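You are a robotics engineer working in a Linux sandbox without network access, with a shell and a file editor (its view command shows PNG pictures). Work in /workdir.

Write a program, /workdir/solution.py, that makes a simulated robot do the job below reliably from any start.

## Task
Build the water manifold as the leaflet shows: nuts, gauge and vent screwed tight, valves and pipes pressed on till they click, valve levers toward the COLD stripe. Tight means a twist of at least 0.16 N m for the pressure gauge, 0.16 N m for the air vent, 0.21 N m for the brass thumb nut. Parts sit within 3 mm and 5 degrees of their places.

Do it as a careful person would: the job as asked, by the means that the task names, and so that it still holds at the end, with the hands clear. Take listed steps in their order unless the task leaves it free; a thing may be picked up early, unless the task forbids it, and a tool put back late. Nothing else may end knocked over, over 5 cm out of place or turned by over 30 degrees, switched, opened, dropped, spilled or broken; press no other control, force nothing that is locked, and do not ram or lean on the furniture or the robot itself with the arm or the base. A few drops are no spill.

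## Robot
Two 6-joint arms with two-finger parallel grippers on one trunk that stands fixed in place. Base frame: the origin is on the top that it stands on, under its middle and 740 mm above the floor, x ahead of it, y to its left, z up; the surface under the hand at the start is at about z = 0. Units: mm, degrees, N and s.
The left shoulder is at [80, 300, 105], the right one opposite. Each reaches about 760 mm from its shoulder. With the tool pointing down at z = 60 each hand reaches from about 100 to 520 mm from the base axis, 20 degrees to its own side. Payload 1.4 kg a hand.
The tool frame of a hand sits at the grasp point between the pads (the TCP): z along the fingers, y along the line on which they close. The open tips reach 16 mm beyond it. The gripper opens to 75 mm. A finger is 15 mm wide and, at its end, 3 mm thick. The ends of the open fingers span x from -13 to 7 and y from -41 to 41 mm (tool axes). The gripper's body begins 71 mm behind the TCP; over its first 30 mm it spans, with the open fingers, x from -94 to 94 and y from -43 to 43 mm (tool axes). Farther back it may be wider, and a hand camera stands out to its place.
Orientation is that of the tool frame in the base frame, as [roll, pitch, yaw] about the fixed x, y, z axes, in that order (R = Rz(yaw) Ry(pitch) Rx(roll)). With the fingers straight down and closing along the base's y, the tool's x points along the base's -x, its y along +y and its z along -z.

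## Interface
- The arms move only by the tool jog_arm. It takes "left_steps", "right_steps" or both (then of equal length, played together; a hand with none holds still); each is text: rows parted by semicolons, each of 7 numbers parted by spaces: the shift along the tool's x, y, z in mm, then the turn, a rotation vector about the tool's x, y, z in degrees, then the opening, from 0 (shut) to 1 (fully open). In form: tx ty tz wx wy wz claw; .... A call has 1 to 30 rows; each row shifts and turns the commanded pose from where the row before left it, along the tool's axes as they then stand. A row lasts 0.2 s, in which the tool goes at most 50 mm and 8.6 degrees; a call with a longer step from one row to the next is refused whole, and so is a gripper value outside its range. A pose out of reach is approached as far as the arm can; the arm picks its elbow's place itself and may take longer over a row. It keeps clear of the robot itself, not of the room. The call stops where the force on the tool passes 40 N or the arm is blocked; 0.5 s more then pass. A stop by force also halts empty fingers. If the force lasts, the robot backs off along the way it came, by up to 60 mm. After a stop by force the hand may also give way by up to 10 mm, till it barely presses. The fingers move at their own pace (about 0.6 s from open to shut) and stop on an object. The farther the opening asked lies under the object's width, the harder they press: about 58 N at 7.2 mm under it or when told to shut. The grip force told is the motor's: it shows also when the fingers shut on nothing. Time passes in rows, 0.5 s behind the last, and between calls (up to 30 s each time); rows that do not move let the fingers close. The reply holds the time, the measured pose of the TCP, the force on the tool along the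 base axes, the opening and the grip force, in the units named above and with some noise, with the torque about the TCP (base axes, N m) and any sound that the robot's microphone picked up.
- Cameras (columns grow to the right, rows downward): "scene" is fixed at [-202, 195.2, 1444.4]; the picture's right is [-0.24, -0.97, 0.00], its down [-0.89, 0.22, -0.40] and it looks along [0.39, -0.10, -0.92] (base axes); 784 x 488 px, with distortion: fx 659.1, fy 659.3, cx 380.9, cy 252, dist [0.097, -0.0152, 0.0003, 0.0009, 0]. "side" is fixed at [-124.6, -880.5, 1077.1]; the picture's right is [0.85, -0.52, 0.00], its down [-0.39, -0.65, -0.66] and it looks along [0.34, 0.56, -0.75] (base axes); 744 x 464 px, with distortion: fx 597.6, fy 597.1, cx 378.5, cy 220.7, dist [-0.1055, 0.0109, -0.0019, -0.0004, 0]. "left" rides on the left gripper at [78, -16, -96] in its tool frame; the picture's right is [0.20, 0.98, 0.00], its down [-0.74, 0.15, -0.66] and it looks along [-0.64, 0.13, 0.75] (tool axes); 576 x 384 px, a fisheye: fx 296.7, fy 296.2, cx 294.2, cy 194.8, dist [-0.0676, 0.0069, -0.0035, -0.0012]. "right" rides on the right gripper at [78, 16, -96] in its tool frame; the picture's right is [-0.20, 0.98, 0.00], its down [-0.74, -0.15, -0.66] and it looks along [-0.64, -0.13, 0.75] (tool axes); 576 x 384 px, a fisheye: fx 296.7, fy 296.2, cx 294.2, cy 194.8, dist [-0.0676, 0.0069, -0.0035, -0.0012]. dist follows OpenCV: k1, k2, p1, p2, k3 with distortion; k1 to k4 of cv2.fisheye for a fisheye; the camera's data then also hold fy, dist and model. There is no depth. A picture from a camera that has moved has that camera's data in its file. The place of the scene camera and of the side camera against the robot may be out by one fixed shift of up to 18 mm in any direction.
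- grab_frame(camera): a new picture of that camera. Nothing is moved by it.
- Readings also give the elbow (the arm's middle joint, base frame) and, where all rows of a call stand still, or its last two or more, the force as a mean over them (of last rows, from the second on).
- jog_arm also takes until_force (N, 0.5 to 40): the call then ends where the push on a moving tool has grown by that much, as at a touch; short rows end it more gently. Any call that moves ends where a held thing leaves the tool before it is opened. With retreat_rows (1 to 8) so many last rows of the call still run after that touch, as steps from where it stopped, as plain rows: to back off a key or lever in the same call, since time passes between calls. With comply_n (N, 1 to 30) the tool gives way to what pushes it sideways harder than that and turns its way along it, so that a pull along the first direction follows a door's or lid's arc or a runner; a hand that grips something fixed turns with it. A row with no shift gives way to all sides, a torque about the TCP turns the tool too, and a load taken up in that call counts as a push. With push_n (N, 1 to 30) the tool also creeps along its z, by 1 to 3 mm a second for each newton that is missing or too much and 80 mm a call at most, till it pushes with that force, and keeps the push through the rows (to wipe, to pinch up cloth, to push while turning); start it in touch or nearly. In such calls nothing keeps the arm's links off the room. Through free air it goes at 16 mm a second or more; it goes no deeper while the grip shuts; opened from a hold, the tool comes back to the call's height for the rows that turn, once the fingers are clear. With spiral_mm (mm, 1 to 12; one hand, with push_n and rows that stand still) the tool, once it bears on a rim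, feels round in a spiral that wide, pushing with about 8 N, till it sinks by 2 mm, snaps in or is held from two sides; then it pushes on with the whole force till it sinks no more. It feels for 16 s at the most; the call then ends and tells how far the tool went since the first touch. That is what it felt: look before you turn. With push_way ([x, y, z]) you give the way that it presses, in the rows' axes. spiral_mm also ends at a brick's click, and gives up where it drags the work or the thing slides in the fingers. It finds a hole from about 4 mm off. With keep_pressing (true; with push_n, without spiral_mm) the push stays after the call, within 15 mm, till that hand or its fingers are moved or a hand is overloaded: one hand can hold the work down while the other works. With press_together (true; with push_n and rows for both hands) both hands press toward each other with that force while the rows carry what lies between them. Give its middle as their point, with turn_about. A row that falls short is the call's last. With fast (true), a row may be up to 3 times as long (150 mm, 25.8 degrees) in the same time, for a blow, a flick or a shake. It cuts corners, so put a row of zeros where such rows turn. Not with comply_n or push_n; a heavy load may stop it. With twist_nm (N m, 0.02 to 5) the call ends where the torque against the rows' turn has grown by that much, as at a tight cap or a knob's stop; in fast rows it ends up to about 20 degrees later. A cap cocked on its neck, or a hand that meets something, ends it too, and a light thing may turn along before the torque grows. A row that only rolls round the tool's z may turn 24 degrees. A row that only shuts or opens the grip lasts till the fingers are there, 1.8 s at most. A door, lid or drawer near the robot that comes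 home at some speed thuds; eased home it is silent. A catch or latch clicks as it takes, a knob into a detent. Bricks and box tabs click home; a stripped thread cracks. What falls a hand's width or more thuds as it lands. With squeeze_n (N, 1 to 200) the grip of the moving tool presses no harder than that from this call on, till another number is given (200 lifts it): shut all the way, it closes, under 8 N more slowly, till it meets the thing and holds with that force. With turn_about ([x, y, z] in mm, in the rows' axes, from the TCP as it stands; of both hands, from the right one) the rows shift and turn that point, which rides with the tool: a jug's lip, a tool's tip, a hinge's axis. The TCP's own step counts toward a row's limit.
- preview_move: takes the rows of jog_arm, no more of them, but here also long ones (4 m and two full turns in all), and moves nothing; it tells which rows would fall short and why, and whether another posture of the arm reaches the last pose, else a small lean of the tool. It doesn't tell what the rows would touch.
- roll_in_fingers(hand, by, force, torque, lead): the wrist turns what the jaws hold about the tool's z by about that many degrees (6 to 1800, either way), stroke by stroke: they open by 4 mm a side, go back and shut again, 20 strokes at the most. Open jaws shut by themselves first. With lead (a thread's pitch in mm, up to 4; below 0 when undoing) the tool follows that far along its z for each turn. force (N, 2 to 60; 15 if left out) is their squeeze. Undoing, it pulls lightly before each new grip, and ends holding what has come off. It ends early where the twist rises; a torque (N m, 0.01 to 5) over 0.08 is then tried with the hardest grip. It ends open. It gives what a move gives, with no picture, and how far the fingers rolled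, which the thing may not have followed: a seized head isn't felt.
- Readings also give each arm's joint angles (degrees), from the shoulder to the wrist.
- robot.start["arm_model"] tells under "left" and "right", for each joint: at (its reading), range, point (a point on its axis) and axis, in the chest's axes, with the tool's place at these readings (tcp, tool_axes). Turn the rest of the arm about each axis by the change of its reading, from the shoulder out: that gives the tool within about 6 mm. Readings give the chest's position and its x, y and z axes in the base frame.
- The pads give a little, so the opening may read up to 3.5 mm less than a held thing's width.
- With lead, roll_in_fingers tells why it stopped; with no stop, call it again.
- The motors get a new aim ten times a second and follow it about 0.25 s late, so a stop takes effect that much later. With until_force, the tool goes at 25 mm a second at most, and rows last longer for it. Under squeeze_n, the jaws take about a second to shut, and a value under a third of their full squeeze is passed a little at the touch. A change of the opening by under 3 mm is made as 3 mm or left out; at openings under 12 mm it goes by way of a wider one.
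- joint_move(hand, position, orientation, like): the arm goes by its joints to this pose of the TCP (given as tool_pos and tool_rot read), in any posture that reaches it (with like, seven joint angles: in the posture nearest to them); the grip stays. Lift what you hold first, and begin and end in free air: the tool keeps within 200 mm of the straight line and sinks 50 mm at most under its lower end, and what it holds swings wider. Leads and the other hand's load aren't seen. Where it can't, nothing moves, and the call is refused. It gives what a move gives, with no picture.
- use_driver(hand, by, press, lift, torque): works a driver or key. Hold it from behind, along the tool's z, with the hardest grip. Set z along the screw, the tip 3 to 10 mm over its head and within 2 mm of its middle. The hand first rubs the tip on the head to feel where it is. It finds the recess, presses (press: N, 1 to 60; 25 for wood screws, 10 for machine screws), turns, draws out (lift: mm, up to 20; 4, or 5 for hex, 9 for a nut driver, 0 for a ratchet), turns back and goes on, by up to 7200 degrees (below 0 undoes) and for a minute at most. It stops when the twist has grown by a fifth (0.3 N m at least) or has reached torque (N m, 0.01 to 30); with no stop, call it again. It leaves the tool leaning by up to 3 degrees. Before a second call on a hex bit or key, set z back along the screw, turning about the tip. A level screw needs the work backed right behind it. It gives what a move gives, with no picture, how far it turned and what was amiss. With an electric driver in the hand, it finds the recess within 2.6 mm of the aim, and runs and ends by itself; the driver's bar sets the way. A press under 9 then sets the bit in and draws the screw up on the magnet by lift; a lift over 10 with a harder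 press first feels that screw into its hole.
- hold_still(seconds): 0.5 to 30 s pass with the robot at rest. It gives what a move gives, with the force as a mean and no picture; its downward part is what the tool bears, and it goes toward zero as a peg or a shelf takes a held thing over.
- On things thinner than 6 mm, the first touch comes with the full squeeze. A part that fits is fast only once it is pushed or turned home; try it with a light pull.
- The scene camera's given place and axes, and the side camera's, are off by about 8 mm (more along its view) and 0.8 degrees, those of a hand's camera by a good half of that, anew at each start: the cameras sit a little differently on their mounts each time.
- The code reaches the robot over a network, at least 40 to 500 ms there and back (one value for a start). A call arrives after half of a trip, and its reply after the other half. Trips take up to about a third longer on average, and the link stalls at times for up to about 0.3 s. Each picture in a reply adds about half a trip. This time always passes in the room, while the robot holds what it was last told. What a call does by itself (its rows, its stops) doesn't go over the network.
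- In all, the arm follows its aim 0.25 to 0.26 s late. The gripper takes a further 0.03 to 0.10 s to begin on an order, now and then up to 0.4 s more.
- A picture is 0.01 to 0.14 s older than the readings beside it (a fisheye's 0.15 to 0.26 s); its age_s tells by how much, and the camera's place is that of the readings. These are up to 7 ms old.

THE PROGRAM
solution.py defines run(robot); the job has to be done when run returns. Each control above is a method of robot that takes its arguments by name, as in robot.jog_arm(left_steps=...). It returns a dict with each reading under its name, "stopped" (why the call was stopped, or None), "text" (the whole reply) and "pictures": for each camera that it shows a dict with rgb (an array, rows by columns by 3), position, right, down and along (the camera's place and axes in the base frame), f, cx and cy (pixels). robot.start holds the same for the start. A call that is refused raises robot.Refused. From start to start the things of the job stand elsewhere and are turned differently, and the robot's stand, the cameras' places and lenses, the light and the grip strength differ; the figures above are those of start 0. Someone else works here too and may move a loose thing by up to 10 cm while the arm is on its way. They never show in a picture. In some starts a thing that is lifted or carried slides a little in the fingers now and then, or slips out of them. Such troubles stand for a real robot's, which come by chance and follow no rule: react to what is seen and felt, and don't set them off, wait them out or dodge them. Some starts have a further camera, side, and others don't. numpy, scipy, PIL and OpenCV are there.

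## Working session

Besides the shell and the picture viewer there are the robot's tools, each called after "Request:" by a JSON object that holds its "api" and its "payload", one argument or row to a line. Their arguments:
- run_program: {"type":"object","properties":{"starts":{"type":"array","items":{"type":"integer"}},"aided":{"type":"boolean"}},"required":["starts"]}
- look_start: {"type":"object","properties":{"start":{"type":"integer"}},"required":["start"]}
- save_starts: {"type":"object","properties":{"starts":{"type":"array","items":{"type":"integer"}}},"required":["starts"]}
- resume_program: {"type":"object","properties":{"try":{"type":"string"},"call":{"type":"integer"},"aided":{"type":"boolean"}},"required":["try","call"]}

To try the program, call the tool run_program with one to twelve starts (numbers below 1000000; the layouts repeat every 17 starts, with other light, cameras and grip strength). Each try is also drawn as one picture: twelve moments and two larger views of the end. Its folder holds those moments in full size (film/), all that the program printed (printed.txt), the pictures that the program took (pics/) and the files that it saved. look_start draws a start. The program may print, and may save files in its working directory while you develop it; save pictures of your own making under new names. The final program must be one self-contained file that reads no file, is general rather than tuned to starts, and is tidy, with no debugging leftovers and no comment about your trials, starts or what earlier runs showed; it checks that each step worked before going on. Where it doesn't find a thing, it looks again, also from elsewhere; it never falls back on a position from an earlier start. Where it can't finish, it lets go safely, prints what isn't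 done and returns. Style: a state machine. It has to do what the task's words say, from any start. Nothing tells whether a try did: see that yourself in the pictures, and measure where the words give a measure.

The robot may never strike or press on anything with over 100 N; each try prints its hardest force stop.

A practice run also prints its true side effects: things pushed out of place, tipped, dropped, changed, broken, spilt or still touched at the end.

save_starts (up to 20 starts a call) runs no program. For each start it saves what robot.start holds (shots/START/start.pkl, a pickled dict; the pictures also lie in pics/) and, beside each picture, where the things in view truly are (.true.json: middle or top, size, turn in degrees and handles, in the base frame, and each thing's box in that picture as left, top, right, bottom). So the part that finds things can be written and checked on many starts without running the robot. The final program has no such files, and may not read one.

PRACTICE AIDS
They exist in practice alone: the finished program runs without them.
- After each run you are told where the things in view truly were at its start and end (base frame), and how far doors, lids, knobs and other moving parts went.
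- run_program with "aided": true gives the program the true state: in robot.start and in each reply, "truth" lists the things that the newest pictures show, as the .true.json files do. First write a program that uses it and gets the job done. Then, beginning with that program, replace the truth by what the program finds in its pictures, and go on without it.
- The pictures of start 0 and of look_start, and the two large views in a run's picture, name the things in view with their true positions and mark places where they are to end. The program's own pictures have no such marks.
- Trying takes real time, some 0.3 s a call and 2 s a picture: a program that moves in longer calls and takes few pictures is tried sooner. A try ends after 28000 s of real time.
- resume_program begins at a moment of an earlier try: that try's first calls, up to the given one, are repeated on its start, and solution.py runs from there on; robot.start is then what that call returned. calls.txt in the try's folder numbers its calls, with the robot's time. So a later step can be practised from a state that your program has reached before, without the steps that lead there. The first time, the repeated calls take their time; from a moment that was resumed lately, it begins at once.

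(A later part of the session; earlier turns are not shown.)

```bash
cd /workdir && cat src/05_terrain.py src/06_hand.py
```

```text
# ------------------------------------------------------------------- obstacles and free paths

CELL = 2.5
CORNER = np.array([-250.0, -1100.0])
MAP_SHAPE = (440, 840)
TALL = 2000.0
TIGHT, NEAR, WIDE, ROOMY = range(4)
MARGINS = (2.5, 7.5, 15.0, 45.0)
HEADROOM = (1.5, 1.5, 10.0, 35.0)
PARKED = np.array([0.0, -35.0, 95.0, -15.0, 90.0, 0.0])
BODY_POINTS = np.vstack([
    grid((-96, -74), (-42, -21, 0, 21, 42), (-51,)), grid((-50, -27, -4), (-42, -21, 0, 21, 42), (-62,)),
    grid((-96, -4), (-42, 0, 42), (-80, -102)), ring(32, -125, 8, (-44, 0)), ring(32, -160, 8, (-44, 0)),
    grid((15, 35, 55), (-12, 12), (-94,)), grid((72, 95), (-30, -10, 10, 30), (-88, -122))])


def cells(xy):
    """Row and column of places in the maps."""
    index = ((xy - CORNER) / CELL + 0.5).astype(np.int32)
    return (np.clip(index[..., 0], 0, MAP_SHAPE[0] - 1), np.clip(index[..., 1], 0, MAP_SHAPE[1] - 1))


def map_places():
    return np.moveaxis(np.indices(MAP_SHAPE), 0, -1) * CELL + CORNER


def grown(heights, by):
    square, cross = np.ones((3, 3), np.uint8), cv2.getStructuringElement(cv2.MORPH_CROSS, (3, 3))
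    for k in range(round(by / CELL)):
        heights = cv2.dilate(heights, square if k % 2 else cross)
    return heights


def height_map(bodies):
    pieces = [apply(T, piece) for solids, T in bodies for solid in solids for piece in solid.pieces]
    heights = np.zeros(MAP_SHAPE, np.float32)
    for P in sorted(pieces, key=lambda P: P[:, 2].max()):
        corners = ((P[:, 1::-1] - CORNER[::-1]) / CELL).round().astype(np.int32)
        cv2.fillConvexPoly(heights, cv2.convexHull(corners), max(float(P[:, 2].max()), 0.0))
    return heights


@functools.cache
def finger_points(opening):
    """Points all over both fingers, close enough together that no part fits between them."""
    points = []
    for s in (-1, 1):
        corners = finger_corners(opening, s)
        for a, b, count in zip(corners, corners[1:], (1, 2, 1, 2, 2)):
            for section in np.linspace(a, b, count, endpoint=False):
                front, edge, back, _ = section
                steps = int(norm(edge - back) / 13) + 2
                points += [front, *np.linspace(edge, back, steps)]
        points += list(np.linspace(*corners[-1, 1:3], 5))
    return np.array(points)


class Terrain:
    """How high everything stands that one arm has to keep clear of.

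    Long ways are to stay above the floor, for what has not been seen or has been moved since.
    """

    def __init__(self, heights, arm, floor):
        self.arm, self.maps = arm, []
        heights = heights.copy()
        self.add_column(heights, shoulder(-arm.side), 65)
        self.add_column(heights, (-15, 0), 55)
        self.links = grown(heights, MARGINS[ROOMY])
        self.add_column(heights, shoulder(arm.side), 55, 380.0)
        for before, now in itertools.pairwise((0,) + MARGINS[:ROOMY]):
            heights = grown(heights, now - before)
            self.maps.append(heights)
        self.maps[WIDE:] = np.maximum(heights, floor), np.maximum(self.links, floor)

    @staticmethod
    def add_column(heights, place, radius, top=TALL):
        row, column = cells(np.asarray(place, float)[:2])
        cv2.circle(heights, (int(column), int(row)), round(radius / CELL), top, -1)

    def clear(self, points, level):
        floor = self.maps[level][cells(points[..., :2])] + HEADROOM[level]
        return (points[..., 2] >= floor).all(-1)

    def admits(self, q, opening, level, load=None):
        """Which of many postures leave room for the arm, its fingers and the points it carries."""
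        ok = margin(q) > 1.0
        frames = self.arm.frames(q[ok])
        elbow, wrist, roll, tool = frames[2], frames[3], frames[5], frames[6] @ self.arm.tip
        links = np.concatenate([apply(elbow, [(0, 0, 0), (-60, 0, 80), (-60, 0, 160)]),
                                apply(wrist, [(0, 0, 0)]), apply(roll, [(0, 0, 0)])], -2)
        free = self.clear(links, ROOMY) & self.clear(apply(tool, BODY_POINTS), max(level, NEAR))
        points = finger_points(opening) if load is None else np.vstack([finger_points(opening), load])
        free[free] = self.clear(apply(tool[free], points), level)
        ok[ok] = free
        return ok


def raised(q, by, drawn_in=0.0):
    """The posture with the shoulder leaned back, which lifts the hand."""
    lifted = q + np.array([0, -by - drawn_in, drawn_in, 0, 0, 0])
    return np.clip(lifted, LIMITS[:, 0] + 3, LIMITS[:, 1] - 3) if by or drawn_in else q


JOINT_SWEEP = np.array([8.0, 8.0, 7.0, 4.5, 3.5, 3.0])


def travel_cost(a, b):
    return norm((a - b) * JOINT_SWEEP)


def close_set(waypoints):
    return np.vstack([np.linspace(a, b, int(travel_cost(a, b) / 6) + 3)
                      for a, b in itertools.pairwise(waypoints)])


def ways_up(side, q):
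    """Postures above a given one: straight up where the arm can, else leaning out or drawn back."""
    tool = forward(side, q)
    across = np.cross(UP, unit((tool[:3, 3] - shoulder(side)) * [1, 1, 0]))
    found = [q]
    for height in (25, 50, 85, 130, 190):
        options = inverse(side, np.array([shift(z=height) @ turned_about(tool[:3, 3], -lean * across) @ tool
                                          for lean in (0, 5, 10, 18, 30)]))
        found += list(options[margin(options) > 2][:1])
    return found + [raised(q, *lift) for lift in ((8, 0), (18, 0), (32, 0), (48, 0), (12, 20), (25, 35))]


def find_path(terrain, start, goal, opening, load=None, may_escape=True):
    """Joint waypoints from start to goal, or None. Margins narrow only close to both ends."""
    for zones in (((70, 1e9, WIDE), (35, 70, NEAR), (12, 35, TIGHT)),
                  ((170, 1e9, WIDE), (80, 170, NEAR), (25, 80, TIGHT))):
        path = search_path(terrain, start, goal, opening, load, zones)
        if path is not None:
            return path
    above = ways_up(terrain.arm.side, start)[2]
    if may_escape and not terrain.admits(start[None], opening, WIDE, load)[0]:
        path = find_path(terrain, above, goal, opening, load, False)
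    return path and [start, *path]


def search_path(terrain, start, goal, opening, load, zones):
    known = {}

    def free(a, b):
        key = (a.tobytes(), b.tobytes())
        if key not in known:
            q = np.linspace(a, b, int(travel_cost(a, b) / 12) + 2)
            away = np.minimum(travel_cost(q, start), travel_cost(q, goal))
            known[key] = all(terrain.admits(q[(away > low) & (away <= high)], opening, level, load).all()
                             for low, high, level in zones)
        return known[key]

    def cost(path):
        return sum(travel_cost(a, b) for a, b in itertools.pairwise(path))

    exits = [q for q in ways_up(terrain.arm.side, start) if free(start, q)]
    entries = [q for q in ways_up(terrain.arm.side, goal) if free(q, goal)]
    for path in sorted(([start, a, b, goal] for a in exits for b in entries), key=cost):
        if free(path[1], path[2]):
            return path
    chance = np.random.default_rng(len(known))
    stops = np.clip(raised((start + goal) / 2, 25) + chance.normal(0, 1, (400, 6)) * [30, 25, 30, 30, 30, 60],
                    LIMITS[:, 0] + 3, LIMITS[:, 1] - 3)
    stops = stops[terrain.admits(stops, opening, WIDE, load)]
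    for stop in sorted(stops, key=lambda q: cost([start, q, goal]))[:60]:
        before = next((a for a in exits if free(a, stop)), None)
        after = None if before is None else next((b for b in entries if free(stop, b)), None)
        if after is not None:
            return [start, before, stop, after, goal]
    return None


# ------------------------------------------------------------------------------------- hands

FULL_OPENING, FULL_SQUEEZE = 75, 200
FRICTION_LEAD = np.array([0.25, 0.49, 0.52, 0.38, 0.36, 0.39])
DOWNWARD = np.array([1.0, 1.0, 1.0, -1.0, 1.0, 1.0])
STIFFNESS = np.radians([80.0, 80.0, 80.0, 10.0, 10.0, 10.0])
RUN_UP = np.array([6.0, 4.0, 2.7, 1.3, 0.5, 0.0])


class Setback(Exception):
    """A step did not come off; the state machine looks again and starts that part anew."""


class Astray(Setback):
    """The plate is not where it was."""


class Hand:
    """One arm with its gripper and camera."""

    def __init__(self, robot, name):
        self.robot, self.name, self.side = robot, name, SIDE[name]
        self.arm, self.opening, self.slack = Arm(self.side), FULL_OPENING, 0.0
        self.reply, self.rested, self.clicks, self.calibrated = robot.start, True, 0, False
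        self.aim = self.read_pose()
        self.q = inverse(self.side, self.aim)
        self.carry(0.0, np.zeros(3))
        picture = robot.start["pictures"][name]
        self.mount, self.tone = inv(self.aim) @ given_pose(picture), wood_tone([picture["rgb"]])
        self.lens = View(picture, self.mount, self.tone)
        self.blind = self.lens.mask([(gripper_solids(FULL_OPENING), np.eye(4))], 6).astype(np.uint8)

    def reading(self, what):
        return self.reply[f"{self.name}_{what}"]

    def read_pose(self):
        T = shift(*self.reading("tool_pos"))
        T[:3, :3] = Rotation.from_euler("xyz", self.reading("tool_rot"), degrees=True).as_matrix()
        return T

    @property
    def tool(self):
        return self.arm.tool(self.q, self.slack)

    @property
    def width(self):
        return float(self.reading("grip_width"))

    def carry(self, weight, centre):
        """Allows from now on for a weight that hangs at a point of the tool."""
        self.weight, self.centre, self.droop, self.strain = weight, centre, np.zeros(6), np.zeros(6)

    def strain_for(self, q, force, point):
        """How far the soft joints' aims must lie beyond them to exert a force at a point of the tool."""
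        return jacobian(self.side, q + self.arm.zeros, point)[:, :3] @ force / STIFFNESS

    def allowance(self, q):
        return self.droop + self.strain_for(q, UP * self.weight, self.centre)

    def note(self, reply):
        self.reply = reply
        q = inverse(self.side, self.read_pose())
        moved, self.q = q - self.q, q
        self.slack = float(np.clip(self.slack - moved[0] / Arm.PLAY[0], -1, 1))
        heard = reply["text"].partition("heard:")[2].partition("\n")[0]
        self.clicks += "snap" in heard or "click" in heard

    def rows(self, poses):
        """The text that takes the commanded pose through these read poses."""
        lines = []
        for T in poses:
            step = np.r_[untwist(inv(self.aim) @ T), self.opening / FULL_OPENING]
            lines.append(" ".join(f"{value:.4f}" for value in step))
            self.aim = T
        return "; ".join(lines)

    def play(self, poses, rest=False, **options):
        """Runs through read poses, and tells why that stopped early, if it did."""
        poses, self.rested = [*poses, *[poses[-1]] * 2 * rest], False
        for first in range(0, len(poses), 30):
            before = self.aim
            try:
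                steps = {f"{self.name}_steps": self.rows(poses[first:first + 30])}
                self.note(self.robot.jog_arm(**steps, **options))
            except self.robot.Refused as refusal:
                self.aim = before
                raise Setback(f"a move of the {self.name} arm was refused") from refusal
            if self.reply["stopped"]:
                self.aim, self.strain = self.read_pose(), np.zeros(6)
                return self.reply["stopped"]
        self.rested = rest
        return None

    def set_opening(self, opening):
        self.opening = opening
        self.play([self.aim], squeeze_n=FULL_SQUEEZE)

    def paced(self, q, speeds):
        """Read poses along a close-set joint path, one a row, at speeds in mm a row."""
        T = forward(self.side, q)
        step = inv(T[:-1]) @ T[1:]
        turns = np.degrees(Rotation.from_matrix(step[:, :3, :3]).magnitude())
        along = np.r_[0, np.cumsum(np.maximum(norm(step[:, :3, 3]), 4.6 * turns) + 1e-6)]
        limits = np.broadcast_to(speeds, len(q)).astype(float)
        limits[[0, -1]] = 10.0
        speeds = np.sqrt((limits ** 2 + 36 * np.abs(along[:, None] - along)).min(1))
        rows = np.r_[0, np.cumsum(np.diff(along) / speeds[1:])]
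        marks = np.linspace(0, rows[-1], int(rows[-1]) + 2)[1:]
        return list(forward(self.side, np.stack([np.interp(marks, rows, joint) for joint in q.T], 1)))

    def follow(self, waypoints, roomy):
        """Moves along a joint path, fast where the given test finds room and slowly elsewhere."""
        way = np.sign(waypoints[-1] - next(
            (q for q in waypoints[::-1] if travel_cost(q, waypoints[-1]) > 1), waypoints[-1]))
        q = close_set([inverse(self.side, self.aim), *waypoints[1:-1],
                       waypoints[-1] + way * FRICTION_LEAD + self.allowance(waypoints[-1])])
        self.strain = np.zeros(6)
        stopped = self.play(self.paced(q, np.where(roomy(q), 80.0, 24.0)), rest=True, fast=True)
        if stopped or travel_cost(self.q, waypoints[-1]) > 45:
            raise Setback(f"the {self.name} arm did not get there: {stopped or 'it fell short'}")

    def joints_for(self, goal, slack):
        wanted = self.arm.exact(goal, slack)
        if margin(wanted) < 0:
            raise Setback(f"the {self.name} arm does not reach")
        return wanted

    def steer(self, aims, **options):
        """Runs through joint aims, one a row, with rows put in between where they lie too far apart."""
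        aims = np.clip(aims, LIMITS[:, 0] + 0.3, LIMITS[:, 1] - 0.3)
        rows, before = [], inverse(self.side, self.aim)
        for q in aims:
            distance, angle = gap(forward(self.side, before), forward(self.side, q))
            count = int(max(distance / 42, angle / 8.2) / (2.5 if options.get("fast") else 1)) + 1
            rows += list(np.linspace(before, q, count + 1)[1:])
            before = q
        return self.play(list(forward(self.side, np.array(rows))), **options)

    def glide(self, goal, mm=8.0, **options):
        """Takes the tool straight to a world pose, so many mm a row, and tells why it stopped early."""
        wanted = self.joints_for(goal, self.slack)
        change, held = wanted - self.q, inverse(self.side, self.aim) - self.strain
        lead, still = np.sign(change) * FRICTION_LEAD + self.allowance(wanted), self.q + self.allowance(wanted)
        moving, self.strain = np.abs(change) > 0.25, np.zeros(6)
        held = np.clip(held, still - FRICTION_LEAD, still + FRICTION_LEAD)
        start, end = (forward(self.side, np.where(moving, q + lead, held)) for q in (self.q, wanted))
        move = untwist(inv(start) @ end)
        count = int(max(norm(move[:3]) / mm, norm(move[3:]) / 4)) + 1
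        poses = np.array([start @ twist(move * k / count) for k in range(1, count + 1)])
        return self.steer(inverse(self.side, poses), **options)

    def exert(self, forces, point, **options):
        """Bears on what the tool touches with these forces, one a row, without turning."""
        base = inverse(self.side, self.aim) - self.strain
        strains = np.array([self.strain_for(self.q, force, point) for force in forces])
        self.strain = strains[-1]
        return self.steer(base + strains, **options)

    def relax(self):
        """Lets the joints' aims come to where the joints are, so that nothing springs on opening."""
        self.strain = np.zeros(6)
        self.steer(np.linspace(inverse(self.side, self.aim), self.q, 3)[1:])

    def sweep(self, tools, push=0.0, **options):
        """Lets the fingers come to their opening, then runs through world poses, pushing down."""
        q = np.array([self.joints_for(T, 0.0) for T in tools])
        aims = q + np.sign(np.gradient(q, axis=0)) * FRICTION_LEAD + self.droop
        aims += [self.strain_for(posture, -UP * push, np.zeros(3)) for posture in q]
        self.strain = np.zeros(6)
        return self.steer([inverse(self.side, self.aim), *aims[1:], q[-1] + self.droop], **options)

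    def wring(self, centre, torque):
        """Bears clockwise on a held thing that turns about the vertical through a point.

        Tells by what angle it gave way, and how much of the torque the joints still exert.
        """
        before = self.tool
        ahead = np.subtract(*self.arm.solve(np.array([turned_about(centre, -UP) @ before, before])))
        slack = np.sign(ahead) * FRICTION_LEAD + self.droop
        aim = self.q + ahead * torque / (STIFFNESS @ ahead ** 2) + slack
        self.steer([aim])
        return wrap(heading(before[:3, 1]) - heading(self.tool[:3, 1])), STIFFNESS * ahead @ (aim - slack - self.q)

    def settle(self, goal, within=1.2, tries=3):
        """Comes to a pose with a slow run-up of all joints, which friction upsets least."""
        wanted = self.joints_for(goal, -1.0)
        for _ in range(tries):
            path = wanted + self.allowance(wanted) + DOWNWARD * FRICTION_LEAD * (1 - RUN_UP[:, None])
            path = np.clip(path, LIMITS[:, 0] + 0.3, LIMITS[:, 1] - 0.3)
            lead_in = self.paced(close_set([inverse(self.side, self.aim), path[0]]), 30.0)
            if self.play(lead_in + list(forward(self.side, path))):
                raise Setback(f"the {self.name} hand met something")
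            miss = self.tool[:3, 3] - goal[:3, 3]
            if norm(miss * [1, 1, 0.4]) < within:
                break
            self.droop = self.droop + np.array([0.3, 0.6, 0.6, 0.6, 0.4, 0.4]) * (wanted - self.q)
        return miss

    def picture(self):
        if not self.rested:
            self.play([self.aim])
        return self.robot.grab_frame(camera=self.name)["pictures"][self.name]

    def view_of(self, picture, q, slack):
        tool = self.arm.tool(q, slack)
        view = View(picture, tool @ self.mount, self.tone)
        view.cover = [(gripper_solids(round(self.width)), tool), *arm_bodies(self.side, q)[:2]]
        return view

    def coverage(self, q, points):
        """For each of many postures, how well the camera makes out parts at these points."""
        cameras = self.arm.frames(q)[-1] @ self.mount
        uv = self.lens.pixel(apply(inv(cameras), points))
        shows = self.lens.inside(uv, 20) & (sample(self.blind, uv) == 0)
        return shows * sight_value(cameras[:, None, :3, 3], points)

    def find_mount(self, pictures):
        """Places the camera on the hand by the open fingers, which stand still in its pictures."""
        self.tone = wood_tone([p["rgb"] for p in pictures])
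        steady = np.mean([p["rgb"] for p in pictures], 0).astype(np.uint8)
        view = View({**pictures[0], "rgb": steady}, self.mount, self.tone)
        light = np.log(steady[..., 1] + 4.0)
        dark = sigmoid((np.percentile(light[200:300, 120:460], 30) + 0.3 - light) / 0.08)
        view.set_colours(np.eye(7)[WOOD] * (1 - dark[..., None]) + np.eye(7)[BLACK] * dark[..., None])
        fingers = fit(view, gripper_solids(FULL_OPENING), np.eye(4), belief(np.eye(4), 4, 0.5),
                      reaches=(20, 12, 8, 5, 3, 2, 2))
        if fingers.score > 0.6:
            self.mount = inv(fingers.pose) @ self.mount
        return fingers.score > 0.6


class Calibration:
    """A Kalman filter over the errors of both arms and the plate's place, fed with plate views."""

    def __init__(self, hands, plate):
        self.hands = hands
        self.state = np.r_[Arm.USUAL, Arm.USUAL, plate[:2, 3], heading(plate[:3, 0])]
        self.covariance = np.diag(np.r_[Arm.SPREAD, Arm.SPREAD, 50, 50, 10] ** 2)

    @staticmethod
    def plate_of(state):
        return shift(*state[24:26]) @ turn("z", state[26])

    @property
    def plate(self):
        return self.plate_of(self.state)

    def loosen(self, mm, degrees, plate=None):
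        """Allows for the plate having been moved."""
        self.covariance[24:, 24:] += np.diag([mm, mm, degrees]) ** 2
        if plate is not None:
            self.state[24:] = np.r_[plate[:2, 3], heading(plate[:3, 0])]

    def update(self, hand, q, slack, view, found):
        first = 12 * self.hands.index(hand)
        used = np.r_[first:first + 12, 24:27]
        measured = inv(view.pose) @ found.pose

        def miss(state):
            camera = Arm(hand.side, state[first:first + 12]).tool(q, slack) @ hand.mount
            return untwist(inv(self.plate_of(state)) @ camera @ measured)

        lever = np.eye(6)
        lever[:3, 3:] = np.radians(np.cross(inv(measured)[:3, 3], np.eye(3)).T)
        noise = (np.linalg.inv(found.information + np.eye(6) * 1e-4)
                 + lever @ np.diag([0.45] * 3 + [0.13] * 3) ** 2 @ lever.T)
        state, steps = self.state, np.eye(27)
        for _ in range(3):
            error, J = miss(state), np.zeros((6, 27))
            J[:, used] = np.stack([(miss(state + 0.01 * steps[k]) - error) * 100 for k in used], 1)
            spread = J @ self.covariance @ J.T + noise
            surprise = error + J @ (self.state - state)
            if surprise @ np.linalg.solve(spread, surprise) > 40:
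                self.loosen(3, 1)
                spread = J @ self.covariance @ J.T + noise
            gain = self.covariance @ J.T @ np.linalg.inv(spread)
            state = self.state - gain @ surprise
        if surprise @ np.linalg.solve(spread, surprise) > 100:
            return False
        self.state, self.covariance = state, self.covariance - gain @ spread @ gain.T
        for k, each in enumerate(self.hands):
            each.arm = Arm(each.side, state[12 * k:12 * k + 12])
        return True


def sight_value(eye, points):
    """How well parts at these points of the table can be made out from a camera's place."""
    distance = norm(points - eye)
    return np.clip((eye[..., 2] / distance - 0.45) / 0.3, 0, 1) * np.clip((620 - distance) / 220, 0, 1)


def viewpoints(arm, target, distance):
    """Postures whose camera sees a point between the fingertips, and how steeply each looks down."""
    yaw, tilt, way = grid(range(-180, 180, 15), (0, 12, 24, 36, 50, 65), range(-90, 91, 30)).T
    outward = heading(np.asarray(target) - shoulder(arm.side))
    T = turn("z", outward + way) @ turn("y", 180 - tilt) @ turn("z", yaw)
    sight = T[:, :3, :3] @ unit([-0.43, 0.1 * arm.side, 0.9])
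    T[:, :3, 3] = target - sight * distance - T[:, :3, :3] @ [78, -16 * arm.side, -96]
    return arm.solve(T), angle_between(sight, -UP)
```

```bash
cd /workdir && cat src/08_bench.py src/09_planning.py
```

```text
# --------------------------------------------------------------------- what is on the table

CHART_STEP = 4
CHART = np.dstack([map_places()[::CHART_STEP, ::CHART_STEP], np.zeros(np.array(MAP_SHAPE) // CHART_STEP)])
OWN_SPACE = (CHART[..., 0] < 440) & (np.abs(CHART[..., 1]) < 390)
SURE = 0.45
LOOK_NOISE = np.diag([0.8, 0.8, 0.8, 0.4, 0.4, 0.4]) ** 2


def merged(*estimates):
    """The pose and the information that several pairs of pose and information come to."""
    base = estimates[0][0]
    total = sum(information for _, information in estimates)
    pull = sum(information @ untwist(inv(base) @ T) for T, information in estimates)
    return base @ twist(np.linalg.solve(total + 1e-3 * np.eye(6), pull)), total


@dataclass(eq=False)
class Part:
    """A loose part, and what the looks since it last moved have told about its pose.

    Where the last look had it sunk into the table, it is the arm that is off by as much.
    """
    kind: Kind
    pose: np.ndarray
    quality: float = 0.0
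    hole: tuple = None
    failures: int = 0
    sunk: float = 0.0
    information: np.ndarray = field(default_factory=lambda: np.zeros((6, 6)))

    @property
    def centre(self):
        return apply(self.pose, self.kind.middle)

    @property
    def body(self):
        return self.kind.solids, self.pose

    def move(self, pose, quality):
        self.pose, self.quality, self.sunk, self.information = pose, quality, 0.0, np.zeros((6, 6))

    def turn_by(self, symmetry):
        """Describes the same place of the part in another of its equal frames."""
        R = np.kron(np.eye(2), symmetry[:3, :3])
        R[:3, 3:] = np.radians(np.cross(symmetry[:3, 3], symmetry[:3, :3].T).T)
        self.pose, self.information = self.pose @ symmetry, R.T @ self.information @ R

    def update(self, sighting):
        kind, pose, told = self.kind, sighting.pose, sighting.fit.information
        estimates = [(pose, told @ np.linalg.inv(np.eye(6) + LOOK_NOISE @ told) + belief(pose, 30, 15))]
        distance, angle = gap(self.pose, pose)
        if distance < 7 and angle < 14:
            estimates.append((self.pose, 0.3 * self.information))
        else:
            self.quality = 0.0
        pose, self.information = merged(*estimates)
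        rest, level = kind.resting(pose)
        if level:
            rest = rest @ max(kind.symmetries, key=lambda S: np.trace(inv(pose) @ rest @ S))
            pose = merged((pose, self.information), (rest, belief(rest, (1e3, 1e3, 1.5), (0.3, 0.3, 1e3))))[0]
        self.sunk = max(0.0, -apply(pose, kind.hull)[:, 2].min())
        self.pose, self.quality = shift(z=self.sunk) @ pose, max(self.quality, sighting.quality)

    def clashes_with(self, other):
        """Whether this part and another one, or a sighting, claim the same room."""
        if CLAMP in (self.kind, other.kind) and NUT in (self.kind, other.kind):
            return False
        mine = apply(self.pose, self.kind.middle + 0.6 * (self.kind.hull - self.kind.middle))
        theirs = apply(other.pose, other.kind.middle + 0.6 * (other.kind.hull - other.kind.middle))
        return norm(mine[:, None] - theirs).min() < 5


@dataclass(frozen=True)
class Joint:
    """How a part goes onto its seat. Heights are those of its foot above the seat.

    Out of line it first touches at the height entry; within the radius play it slips on. Led to the
    height probe, it is felt to be on if it gets below the height caught.
    """
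    way: str
    entry: float
    probe: float
    caught: float
    play: float
    torque: float = 0.0
    turns: float = 0.0


@dataclass(eq=False)
class Step:
    """One part of the leaflet. It is placed once the part is on its seat, and done once it is fast."""
    panel: int
    kind: Kind
    seat: np.ndarray
    joint: Joint
    carrier: "Step" = None
    placed: bool = False
    fast: bool = False
    done: bool = False
    failures: int = 0
    fastenings: int = 0
    turned: float = 0.0

    @property
    def rise(self):
        """How high the part still stands above its seat, by the turns that it has had."""
        return 0.0 if self.fast else 1.3 * max(self.joint.turns - self.turned / 360, 0.0)

    def solids(self):
        return [solid.placed(self.seat) for solid in self.kind.solids]


def leaflet():
    rows, ends = ((RED, BAR_Y), (BLUE, -BAR_Y)), (-SADDLE_X, SADDLE_X)
    bars = {colour: Step(2, BARS[colour], shift(0, y, 13.7), Joint("lay", 27, 11, 19.5, 2.0)) for colour, y in rows}
    clamps = [Step(3, CLAMP, shift(x, 0, 41.8), Joint("lay", 25, 11, 16.5, 1.3)) for x in ends]
    nuts = [Step(4, NUT, shift(x, 0, 53.8), Joint("screw", 13, 4, 8.2, 1.3, 0.21, 5.6)) for x in ends]
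    nipple = Joint("screw", 8.5, 1, 6.0, 1.8, 0.16, 3.75)
    fittings = [Step(5, kind, shift(NIPPLE_X, y, 48), nipple, bars[colour])
                for kind, (colour, y) in zip((VENT, GAUGE), rows)]
    valves = [Step(6 + (colour == BLUE), VALVES[colour], shift(x, y, 48), Joint("press", 19.5, 7, 13.5, 2.5),
                   bars[colour]) for colour, y in rows for x in STUB_XS]
    pipes = [Step(8, PIPES[valve.kind.solids[1].colour], shift(z=35) @ valve.seat, Joint("press", 21, 8, 13.5, 1.5),
                  valve) for valve in valves]
    return [*bars.values(), *clamps, *nuts, *fittings, *valves, *pipes]


class Chart:
    """Where the table has been seen to be bare, where it is blocked, and where a look may be worthwhile."""

    def __init__(self):
        self.seen, self.wood, self.ridges = np.zeros((3, *CHART.shape[:2]))
        self.stood_on = np.zeros(CHART.shape[:2], bool)
        self.interest = 1.0 * in_workspace(CHART)

    def note(self, view, bodies, weight=1.0):
        uv = view.project(CHART)
        shows = view.inside(uv, 8) & (sample(view.mask(bodies + view.cover, 5).astype(np.uint8), uv) == 0)
        trust = weight * shows * (unit(view.eye - CHART)[..., 2] - 0.35).clip(0)
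        mm = view.focal[0] / max(view.eye[2], 250)
        light = np.log(cv2.GaussianBlur(view.rgb[..., 1].astype(np.float32), (0, 0), 1.8 * mm) + 4)
        grooves = cv2.morphologyEx(light, cv2.MORPH_BLACKHAT, square(2 * round(7 * mm) + 1))
        self.seen += trust
        self.wood += trust * (view.colours(uv)[..., WOOD] > 0.5)
        self.ridges += trust * sample(cv2.GaussianBlur(np.minimum(grooves, 0.4), (0, 0), 5.5 * mm), uv)
        self.interest *= 1 - 0.9 * shows * sight_value(view.eye, CHART)

    def mark(self, bodies):
        """Notes that what hides the table here is no wall."""
        self.stood_on |= grown(height_map(bodies), 20)[::CHART_STEP, ::CHART_STEP] > 0

    def bare(self):
        return (self.wood > 0.6 * self.seen) & (self.ridges < 0.07 * self.seen)

    def blocked(self):
        """The leaflet, the walls and any other wide stretch that is not seen to be table."""
        other = (~OWN_SPACE & ~self.stood_on & (self.wood <= 0.6 * self.seen)).astype(np.uint8)
        return cv2.morphologyEx(cv2.morphologyEx(other, cv2.MORPH_CLOSE, square(3)), cv2.MORPH_OPEN, square(7)) > 0

    def walls(self):
        """Heights of what blocks the table. They rise away from the robot, as a leaning leaflet does."""
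        blocked = self.blocked()
        total = np.cumsum(blocked, 0)
        run = total - np.maximum.accumulate(np.where(blocked, 0, total), 0)
        heights = np.where(blocked, 40 + 1.7 * run * CHART_STEP * CELL, 0)
        return np.kron(heights, np.ones((CHART_STEP, CHART_STEP))).astype(np.float32)

    def wonder(self, place, radius):
        """Makes a look round a place worthwhile."""
        self.interest = np.maximum(self.interest, np.exp(-norm(CHART[..., :2] - place[:2]) / radius))


class Bench:
    """The plate with what has been built on it, the rack and the loose parts."""

    def __init__(self):
        self.plate, self.rack, self.loose, self.steps = None, None, [], leaflet()
        self.chart, self.dropped, self.mishaps = Chart(), set(), []

    def assembly(self, without=()):
        """The solids of the plate and of all that is on it, in the plate's frame."""
        return PLATE.solids + [solid for step in self.steps if step.placed and step not in without
                               for solid in step.solids]

    def built(self, without=()):
        return [] if self.plate is None else [(self.assembly(without), self.plate)]

    def bodies(self, without=()):
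        rack = [] if self.rack is None else [(RACK_WOOD, self.rack)]
        return self.built(without) + rack + [part.body for part in self.loose if part not in without]

    def heights(self, without=()):
        """The height map of all but some loose parts or a step."""
        return np.maximum(height_map(self.bodies(without)), self.chart.walls())

    def parts(self, kind):
        return [part for part in self.loose if part.kind is kind]

    def lacking(self, kind, quality=0.0):
        """How many more parts of a kind are needed than have been seen that well."""
        return (sum(step.kind is kind and not step.placed for step in self.steps)
                - sum(part.quality >= quality for part in self.parts(kind)))

    def lose(self, part):
        self.loose.remove(part)
        self.chart.wonder(part.centre, 110)

    def drop(self, kind, place):
        self.dropped.add(kind)
        self.chart.wonder(place, 130)

    def on_plate(self, part):
        return (np.abs(apply(inv(self.plate), part.centre)[:2]) < (185, 95)).all()

    def absorb(self, view, reach):
        """Brings the known parts within reach of a view up to date, adds new ones, and returns both."""
        self.dropped = {kind for kind in self.dropped if self.lacking(kind, SURE) > 0}
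        evidence = Evidence(view)
        if self.dropped or any(self.on_plate(part) and not part.hole for part in self.loose):
            evidence.explain(self.built())
        else:
            evidence.hide(view.mask(self.built(), 3))
        seen, doubted = self.find_rack(evidence, reach), {}
        for part in sorted((part for part in self.loose if not part.hole), key=lambda part: -part.kind.radius):
            if self.on_plate(part):
                evidence.show(view.mask([part.body], 2))
            sighting = Sighting(evidence, part.kind, Fit(part.pose, None))
            if sighting.visible > 0.3 and norm(part.centre - view.eye) < reach + part.kind.radius:
                sighting = examine(evidence, part.kind, part.pose, self.bodies([part]))
                if not sighting.sure:
                    doubted[part] = sighting
                    continue
                part.update(sighting)
                seen.append(part)
            evidence.hide(view.mask([part.body], 3))
        others = self.built() + [part.body for part in seen]
        needed = [step.kind for step in self.steps if not step.placed]
        pipes = [kind for kind in PIPES.values() if kind in self.dropped or kind in (part.kind for part in doubted)]
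        for kinds in (BARS.values(), SMALL_KINDS + pipes):
            for sighting in recognise(evidence, [kind for kind in kinds if kind in needed], others, reach):
                seen += self.admit(sighting, doubted)
        for part, sighting in doubted.items():
            if part in self.loose and part not in seen:
                if sighting.refuted:
                    self.lose(part)
                elif sighting.clear and sighting.quality > 0.6 * part.quality:
                    part.update(sighting)
                    seen.append(part)
        self.chart.note(view, self.bodies())
        self.chart.mark(self.bodies([part for part in self.loose if part.quality < SURE and not part.hole]))
        return [part for part in seen if part in self.loose]

    def admit(self, sighting, doubted):
        """Takes in a newly recognised part, unless one that has been seen better is in its place."""
        rivals = [part for part in self.loose if part.clashes_with(sighting)]
        if any(part.quality > 1.2 * sighting.quality and not (part in doubted and doubted[part].refuted)
               for part in rivals):
            return []
        if any(step.placed and Part(step.kind, self.plate @ step.seat).clashes_with(sighting) for step in self.steps):
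            return []
        part = next((part for part in rivals if part.kind is sighting.kind), Part(sighting.kind, sighting.pose))
        self.loose = [other for other in self.loose if other not in rivals] + [part]
        part.move(sighting.pose, 0.0)
        part.update(sighting)
        return [part]

    def find_rack(self, evidence, reach):
        """Places the rack by the pipes that are still in it, and returns these if they are seen."""
        racked = [part for part in self.loose if part.hole]
        holes = RACK_HOLES if self.rack is None else tuple(sorted(part.hole for part in racked))
        if not holes:
            return []
        kind, view, sighting = rack_kind(holes), evidence.view, None
        others = self.built() + [part.body for part in self.loose if not part.hole]
        if self.rack is not None:
            sighting = Sighting(evidence, kind, Fit(self.rack, None))
            if sighting.visible > 0.4 and norm(self.rack[:3, 3] - view.eye) < reach + 80:
                prior = belief(self.rack, (15, 15, 2), (0.5, 0.5, 2))
                sighting = Sighting(evidence, kind, fit(view, kind.solids, self.rack, prior, others, (10, 6, 3, 2)))
            elif racked[0].quality > 0:
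                evidence.hide(view.mask([part.body for part in racked], 4))
                return []
        if sighting is None or sighting.fit.count == 0 or sighting.share < 0.2:
            if sighting is not None and sighting.fit.count and sighting.refuted and racked[0].quality > 0:
                self.chart.wonder(self.rack[:3, 3], 110)
                for part in racked:
                    part.quality = 0.0
            sighting = next((found for found in recognise(evidence, [kind], others, reach + 80)
                             if found.visible > 0.9), None)
        if sighting is None or not sighting.clear:
            return []
        if self.rack is None:
            racked = [Part(PIPES[hole[0]], sighting.pose, hole=hole) for hole in holes]
            self.loose += racked
        self.rack = shift(z=sighting.pose[2, 3]) @ levelled(sighting.pose)
        for part in racked:
            part.move(self.rack @ shift(*part.hole[1:], 8), max(sighting.quality, SURE))
        evidence.hide(view.mask([part.body for part in racked], 3))
        return racked


# -------------------------------------------------------------------- choosing grips and stops

NEVER = 1e6
WIDE_GAP, NARROW_GAP = 20, 10
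GRIP_SLACK, STOP_COST = 2.0, 16.0
FINGERTIP = np.array([0.5, 0.0, 16.0])


def tilt_of(tools):
    return angle_between(tools[..., :3, 2], -UP)


def top_of(kind, poses):
    return apply(poses, kind.hull)[..., 2].max(-1)


def opening_for(width, room):
    return min(round(width + room), FULL_OPENING)


def lifted(tools, by):
    """Tool poses moved up the way that keeps a part between the fingers."""
    closing = tools[..., :3, 1]
    way = unit(UP - closing * closing[..., 2:]) * np.asarray(by)[..., None]
    return shift(*np.moveaxis(way, -1, 0)) @ tools


def leaned(arm, tools):
    """Tool poses leaned outward a little, where the arm would not reach them otherwise."""
    poses = tools.reshape(-1, 4, 4).copy()
    across = np.cross(UP, unit((poses[:, :3, 3] - shoulder(arm.side)) * [1, 1, 0]))
    short = np.arange(len(poses))
    for _ in range(4):
        short = short[margin(arm.solve(poses[short])) < 3]
        if len(short):
            poses[short, :3, :3] = (Rotation.from_rotvec(-3.5 * across[short], degrees=True).as_matrix()
                                    @ poses[short, :3, :3])
    return poses.reshape(tools.shape)


def hovering(arm, tools, tops):
    """Poses above tool poses in which the fingertips are clear of parts of these heights."""
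    return leaned(arm, lifted(tools, np.clip(tops + 8 - apply(tools, [FINGERTIP])[..., 0, 2], 18, 45)))


def pose_costs(terrain, tools, widths, tops, straight):
    """How awkward it is to open and shut the fingers round parts at many tool poses.

    From there the tool has to rise by the length straight without leaning, and on over the part's top.
    """
    shape, tools, arm = tools.shape[:-2], tools.reshape(-1, 4, 4), terrain.arm
    costs = np.full(len(tools), NEVER)
    index = np.flatnonzero((tools[:, 2, 2] < -0.4) & (np.abs(tools[:, 2, 1]) < 0.86))
    index = index[margin(arm.solve(tools[index])) > 2.5]
    tools, widths, tops = tools[index], *(np.broadcast_to(each, shape).ravel()[index] for each in (widths, tops))
    q = arm.solve(tools)
    room = np.minimum(margin(q), margin(arm.solve(lifted(tools, straight))))
    reached = (room > 2.5) & (margin(arm.solve(hovering(arm, tools, tops))) > 2.5)
    for width in np.unique(widths):
        k = np.flatnonzero(reached & (widths == width))
        k = k[terrain.admits(q[k], opening_for(width, NARROW_GAP), TIGHT)]
        costs[index[k]] = (8 * ~terrain.admits(q[k], opening_for(width, WIDE_GAP), TIGHT)
                           + 4 * ~terrain.admits(q[k], opening_for(width, WIDE_GAP), NEAR)
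                           + 8 * np.exp(-room[k] / 6) + 5 * np.exp((14 - q[k, 2]) / 20)
                           + tilt_of(tools[k]) / 12 + np.interp(np.abs(tools[k, 2, 1]), (0, 0.3, 0.4), (0, 3.6, 40)))
    return costs.reshape(shape)


def widest_opening(terrain, tool, width, rooms=(WIDE_GAP, 15, NARROW_GAP, 7)):
    """As wide an opening round a part as its surroundings allow."""
    q = terrain.arm.solve(tool[None])
    return opening_for(width, next((room for room in rooms if terrain.admits(q, opening_for(width, room), TIGHT)[0]),
                                   rooms[-1]))


def longest_arc(terrain, seat, hold, width, top, straight):
    """The longest clockwise sweep of a hold round the axis of a seat: its first angle and its span."""
    angles = np.arange(0, -720, -5.0)
    tools = seat @ turn("z", angles) @ hold
    free = pose_costs(terrain, tools, width, top, straight) < NEVER
    free[1:] &= np.abs(np.diff(terrain.arm.solve(tools)[:, 5])) < 30
    spans = [5.0 * (np.argmin(np.r_[free[first:], False]) - 1) for first in range(72)]
    return angles[np.argmax(spans)], max(spans)


def stop_places(bench, part, heights):
    """How much bare table there is round each place, and some roomy places near the plate and a part."""
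    free = (heights[::CHART_STEP, ::CHART_STEP] < 1) & bench.chart.bare()
    room = cv2.distanceTransform(np.pad(free, 1).astype(np.uint8), cv2.DIST_L2, 5)[1:-1, 1:-1] * CHART_STEP * CELL
    merit = np.minimum(room, 100) - 0.12 * norm(CHART - bench.plate[:3, 3]) - 0.04 * norm(CHART - part.centre)
    reach = shoulder_range(CHART)
    merit[(room < 40) | (reach < 170) | (reach > 480) | (CHART[..., 0] < 90)] = -np.inf
    places = []
    while len(places) < 26 and merit.max() > -np.inf:
        places.append(CHART[np.unravel_index(merit.argmax(), merit.shape)])
        merit[norm(CHART - places[-1]) < 60] = -np.inf
    return room, places


class Route:
    """The cheapest chain of grips, and of stops on the table between them, from a part to its seat.

    A bold route pays no heed to small parts that lie in the fingers' way.
    """

    def __init__(self, bench, hands, part, step, bold=False):
        self.bench, self.hands, self.part, self.kind, self.step = bench, hands, part, part.kind, step
        self.bold = bold
        self.heights = bench.heights(self.ignored())
        self.terrains = {hand: Terrain(self.heights, hand.arm, 0.0) for hand in hands}
        self.seat = bench.plate @ step.seat
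        self.finish = {hand: self.seat_costs(hand, self.kind.grips, self.kind.widths).min(0)
                       + self.kind.grip_costs / 2 for hand in hands}
        self.onward, self.stops = dict(self.finish), None

    def ignored(self):
        return [other for other in self.bench.loose if other is self.part or self.bold and other.kind in SMALL_KINDS]

    def costs(self, hand, poses, holds, widths, straight=8.0):
        """For each pose of the part, each of its symmetries and each hold: how awkward that hold is there."""
        found = [np.zeros((0, len(self.kind.symmetries), len(holds)))]
        batch = max(1, 12000 // (len(self.kind.symmetries) * len(holds)))
        for some in (poses[first:first + batch] for first in range(0, len(poses), batch)):
            tools = some[:, None, None] @ self.kind.symmetries[:, None] @ holds
            found.append(pose_costs(self.terrains[hand], tools, widths, top_of(self.kind, some)[:, None, None],
                                    straight))
            for failed, tool in self.bench.mishaps:
                if failed is hand:
                    found[-1] += 14 * (np.abs((tools - tool)[..., :3, :]) < (0.25, 0.25, 0.25, 15)).all((-1, -2))
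        return np.concatenate(found)

    def grip_costs(self, hand, poses, straight=8.0):
        return self.costs(hand, poses, self.kind.grips, self.kind.widths, straight) + self.kind.grip_costs / 2

    def seat_costs(self, hand, holds, widths):
        costs = self.costs(hand, self.seat[None], holds, widths, self.step.joint.entry + 6)[0]
        tilts = tilt_of(self.seat @ self.kind.symmetries[:, None] @ holds)
        if self.step.joint.way == "screw":
            return np.max([np.roll(costs, k, 0) for k in range(3)], 0) + 0.6 * tilts
        if self.step.joint.way == "press":
            return costs + (0.25 if self.kind.round else 2.0) * np.maximum(tilts - 15, 0)
        return costs

    def add_stops(self):
        """Works out what it costs to go on from each stop, and from each grip by way of up to three stops."""
        room, places = stop_places(self.bench, self.part, self.heights)
        self.stops = np.zeros((0, 2, 4, 4))
        for stop in self.kind.stops:
            yaws = np.arange(0, 1 if self.kind.round and abs(stop[0][2, 2]) > 0.99 else 360, 30)
            moves = np.array([shift(*place) @ turn("z", yaws) for place in places]).reshape(-1, 1, 4, 4)
            self.stops = np.concatenate([self.stops, moves @ np.array(stop)])
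        under = tuple(index // CHART_STEP for index in cells(apply(self.stops[:, 0], self.kind.hull)[..., :2]))
        self.stops = self.stops[(room[under] > 22).all(1)]
        toppled = np.abs(self.stops[:, 0] - self.stops[:, 1]).max((1, 2)) > 0.01
        puts = {hand: self.grip_costs(hand, self.stops[:, 0]).min(1) for hand in self.hands}
        takes = {hand: puts[hand].copy() for hand in self.hands}
        for hand in self.hands:
            takes[hand][toppled] = self.grip_costs(hand, self.stops[toppled, 1]).min(1) + 10
        for _ in range(3):
            self.stop_values = STOP_COST + np.min([(takes[hand] + self.onward[hand]).min(1) for hand in self.hands], 0)
            self.onward = {hand: np.minimum(self.finish[hand],
                                            (puts[hand] + self.stop_values[:, None]).min(0, initial=NEVER))
                           for hand in self.hands}

    def pick(self, busy):
        """The hand, the symmetry and the grip to take the part with, or None."""
        here = {hand: self.grip_costs(hand, self.part.pose[None], draw_of(self.part))[0] + 2 * (hand is not busy)
                for hand in self.hands}
        if min(costs.min() for costs in here.values()) >= NEVER:
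            return None
        if min((here[hand] + self.onward[hand]).min() for hand in self.hands) > 2 * STOP_COST:
            self.add_stops()
        totals = np.array([here[hand] + self.onward[hand] for hand in self.hands])
        k, symmetry, grip = np.unravel_index(totals.argmin(), totals.shape)
        return (self.hands[k], self.kind.symmetries[symmetry], grip) if totals.min() < NEVER else None

    def put(self, hand, grasp, width, seat_allowed=True):
        """Where to take the held part: a stop, or None for its seat, and the symmetry to do that in."""
        hold, symmetries = (inv(grasp) @ shift(z=-GRIP_SLACK))[None], self.kind.symmetries
        direct = self.seat_costs(hand, hold, width)[:, 0] + (0 if seat_allowed else NEVER)
        if direct.min() > 1.6 * STOP_COST and self.stops is None:
            self.add_stops()
        if self.stops is not None and len(self.stops):
            costs = (self.costs(hand, self.stops[:, 0], hold, width)[..., 0]
                     + np.minimum(self.stop_values, NEVER / 2)[:, None])
            if costs.min() < min(direct.min(), NEVER):
                stop, symmetry = np.unravel_index(costs.argmin(), costs.shape)
                return self.stops[stop], symmetries[symmetry]
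        if direct.min() >= NEVER:
            raise Setback(f"there is no place to put the {self.kind.name}")
        return None, symmetries[direct.argmin()]


def draw_of(part):
    """How far a part has to be drawn straight up before it is free."""
    return 38.0 if part.hole else 8.0
```

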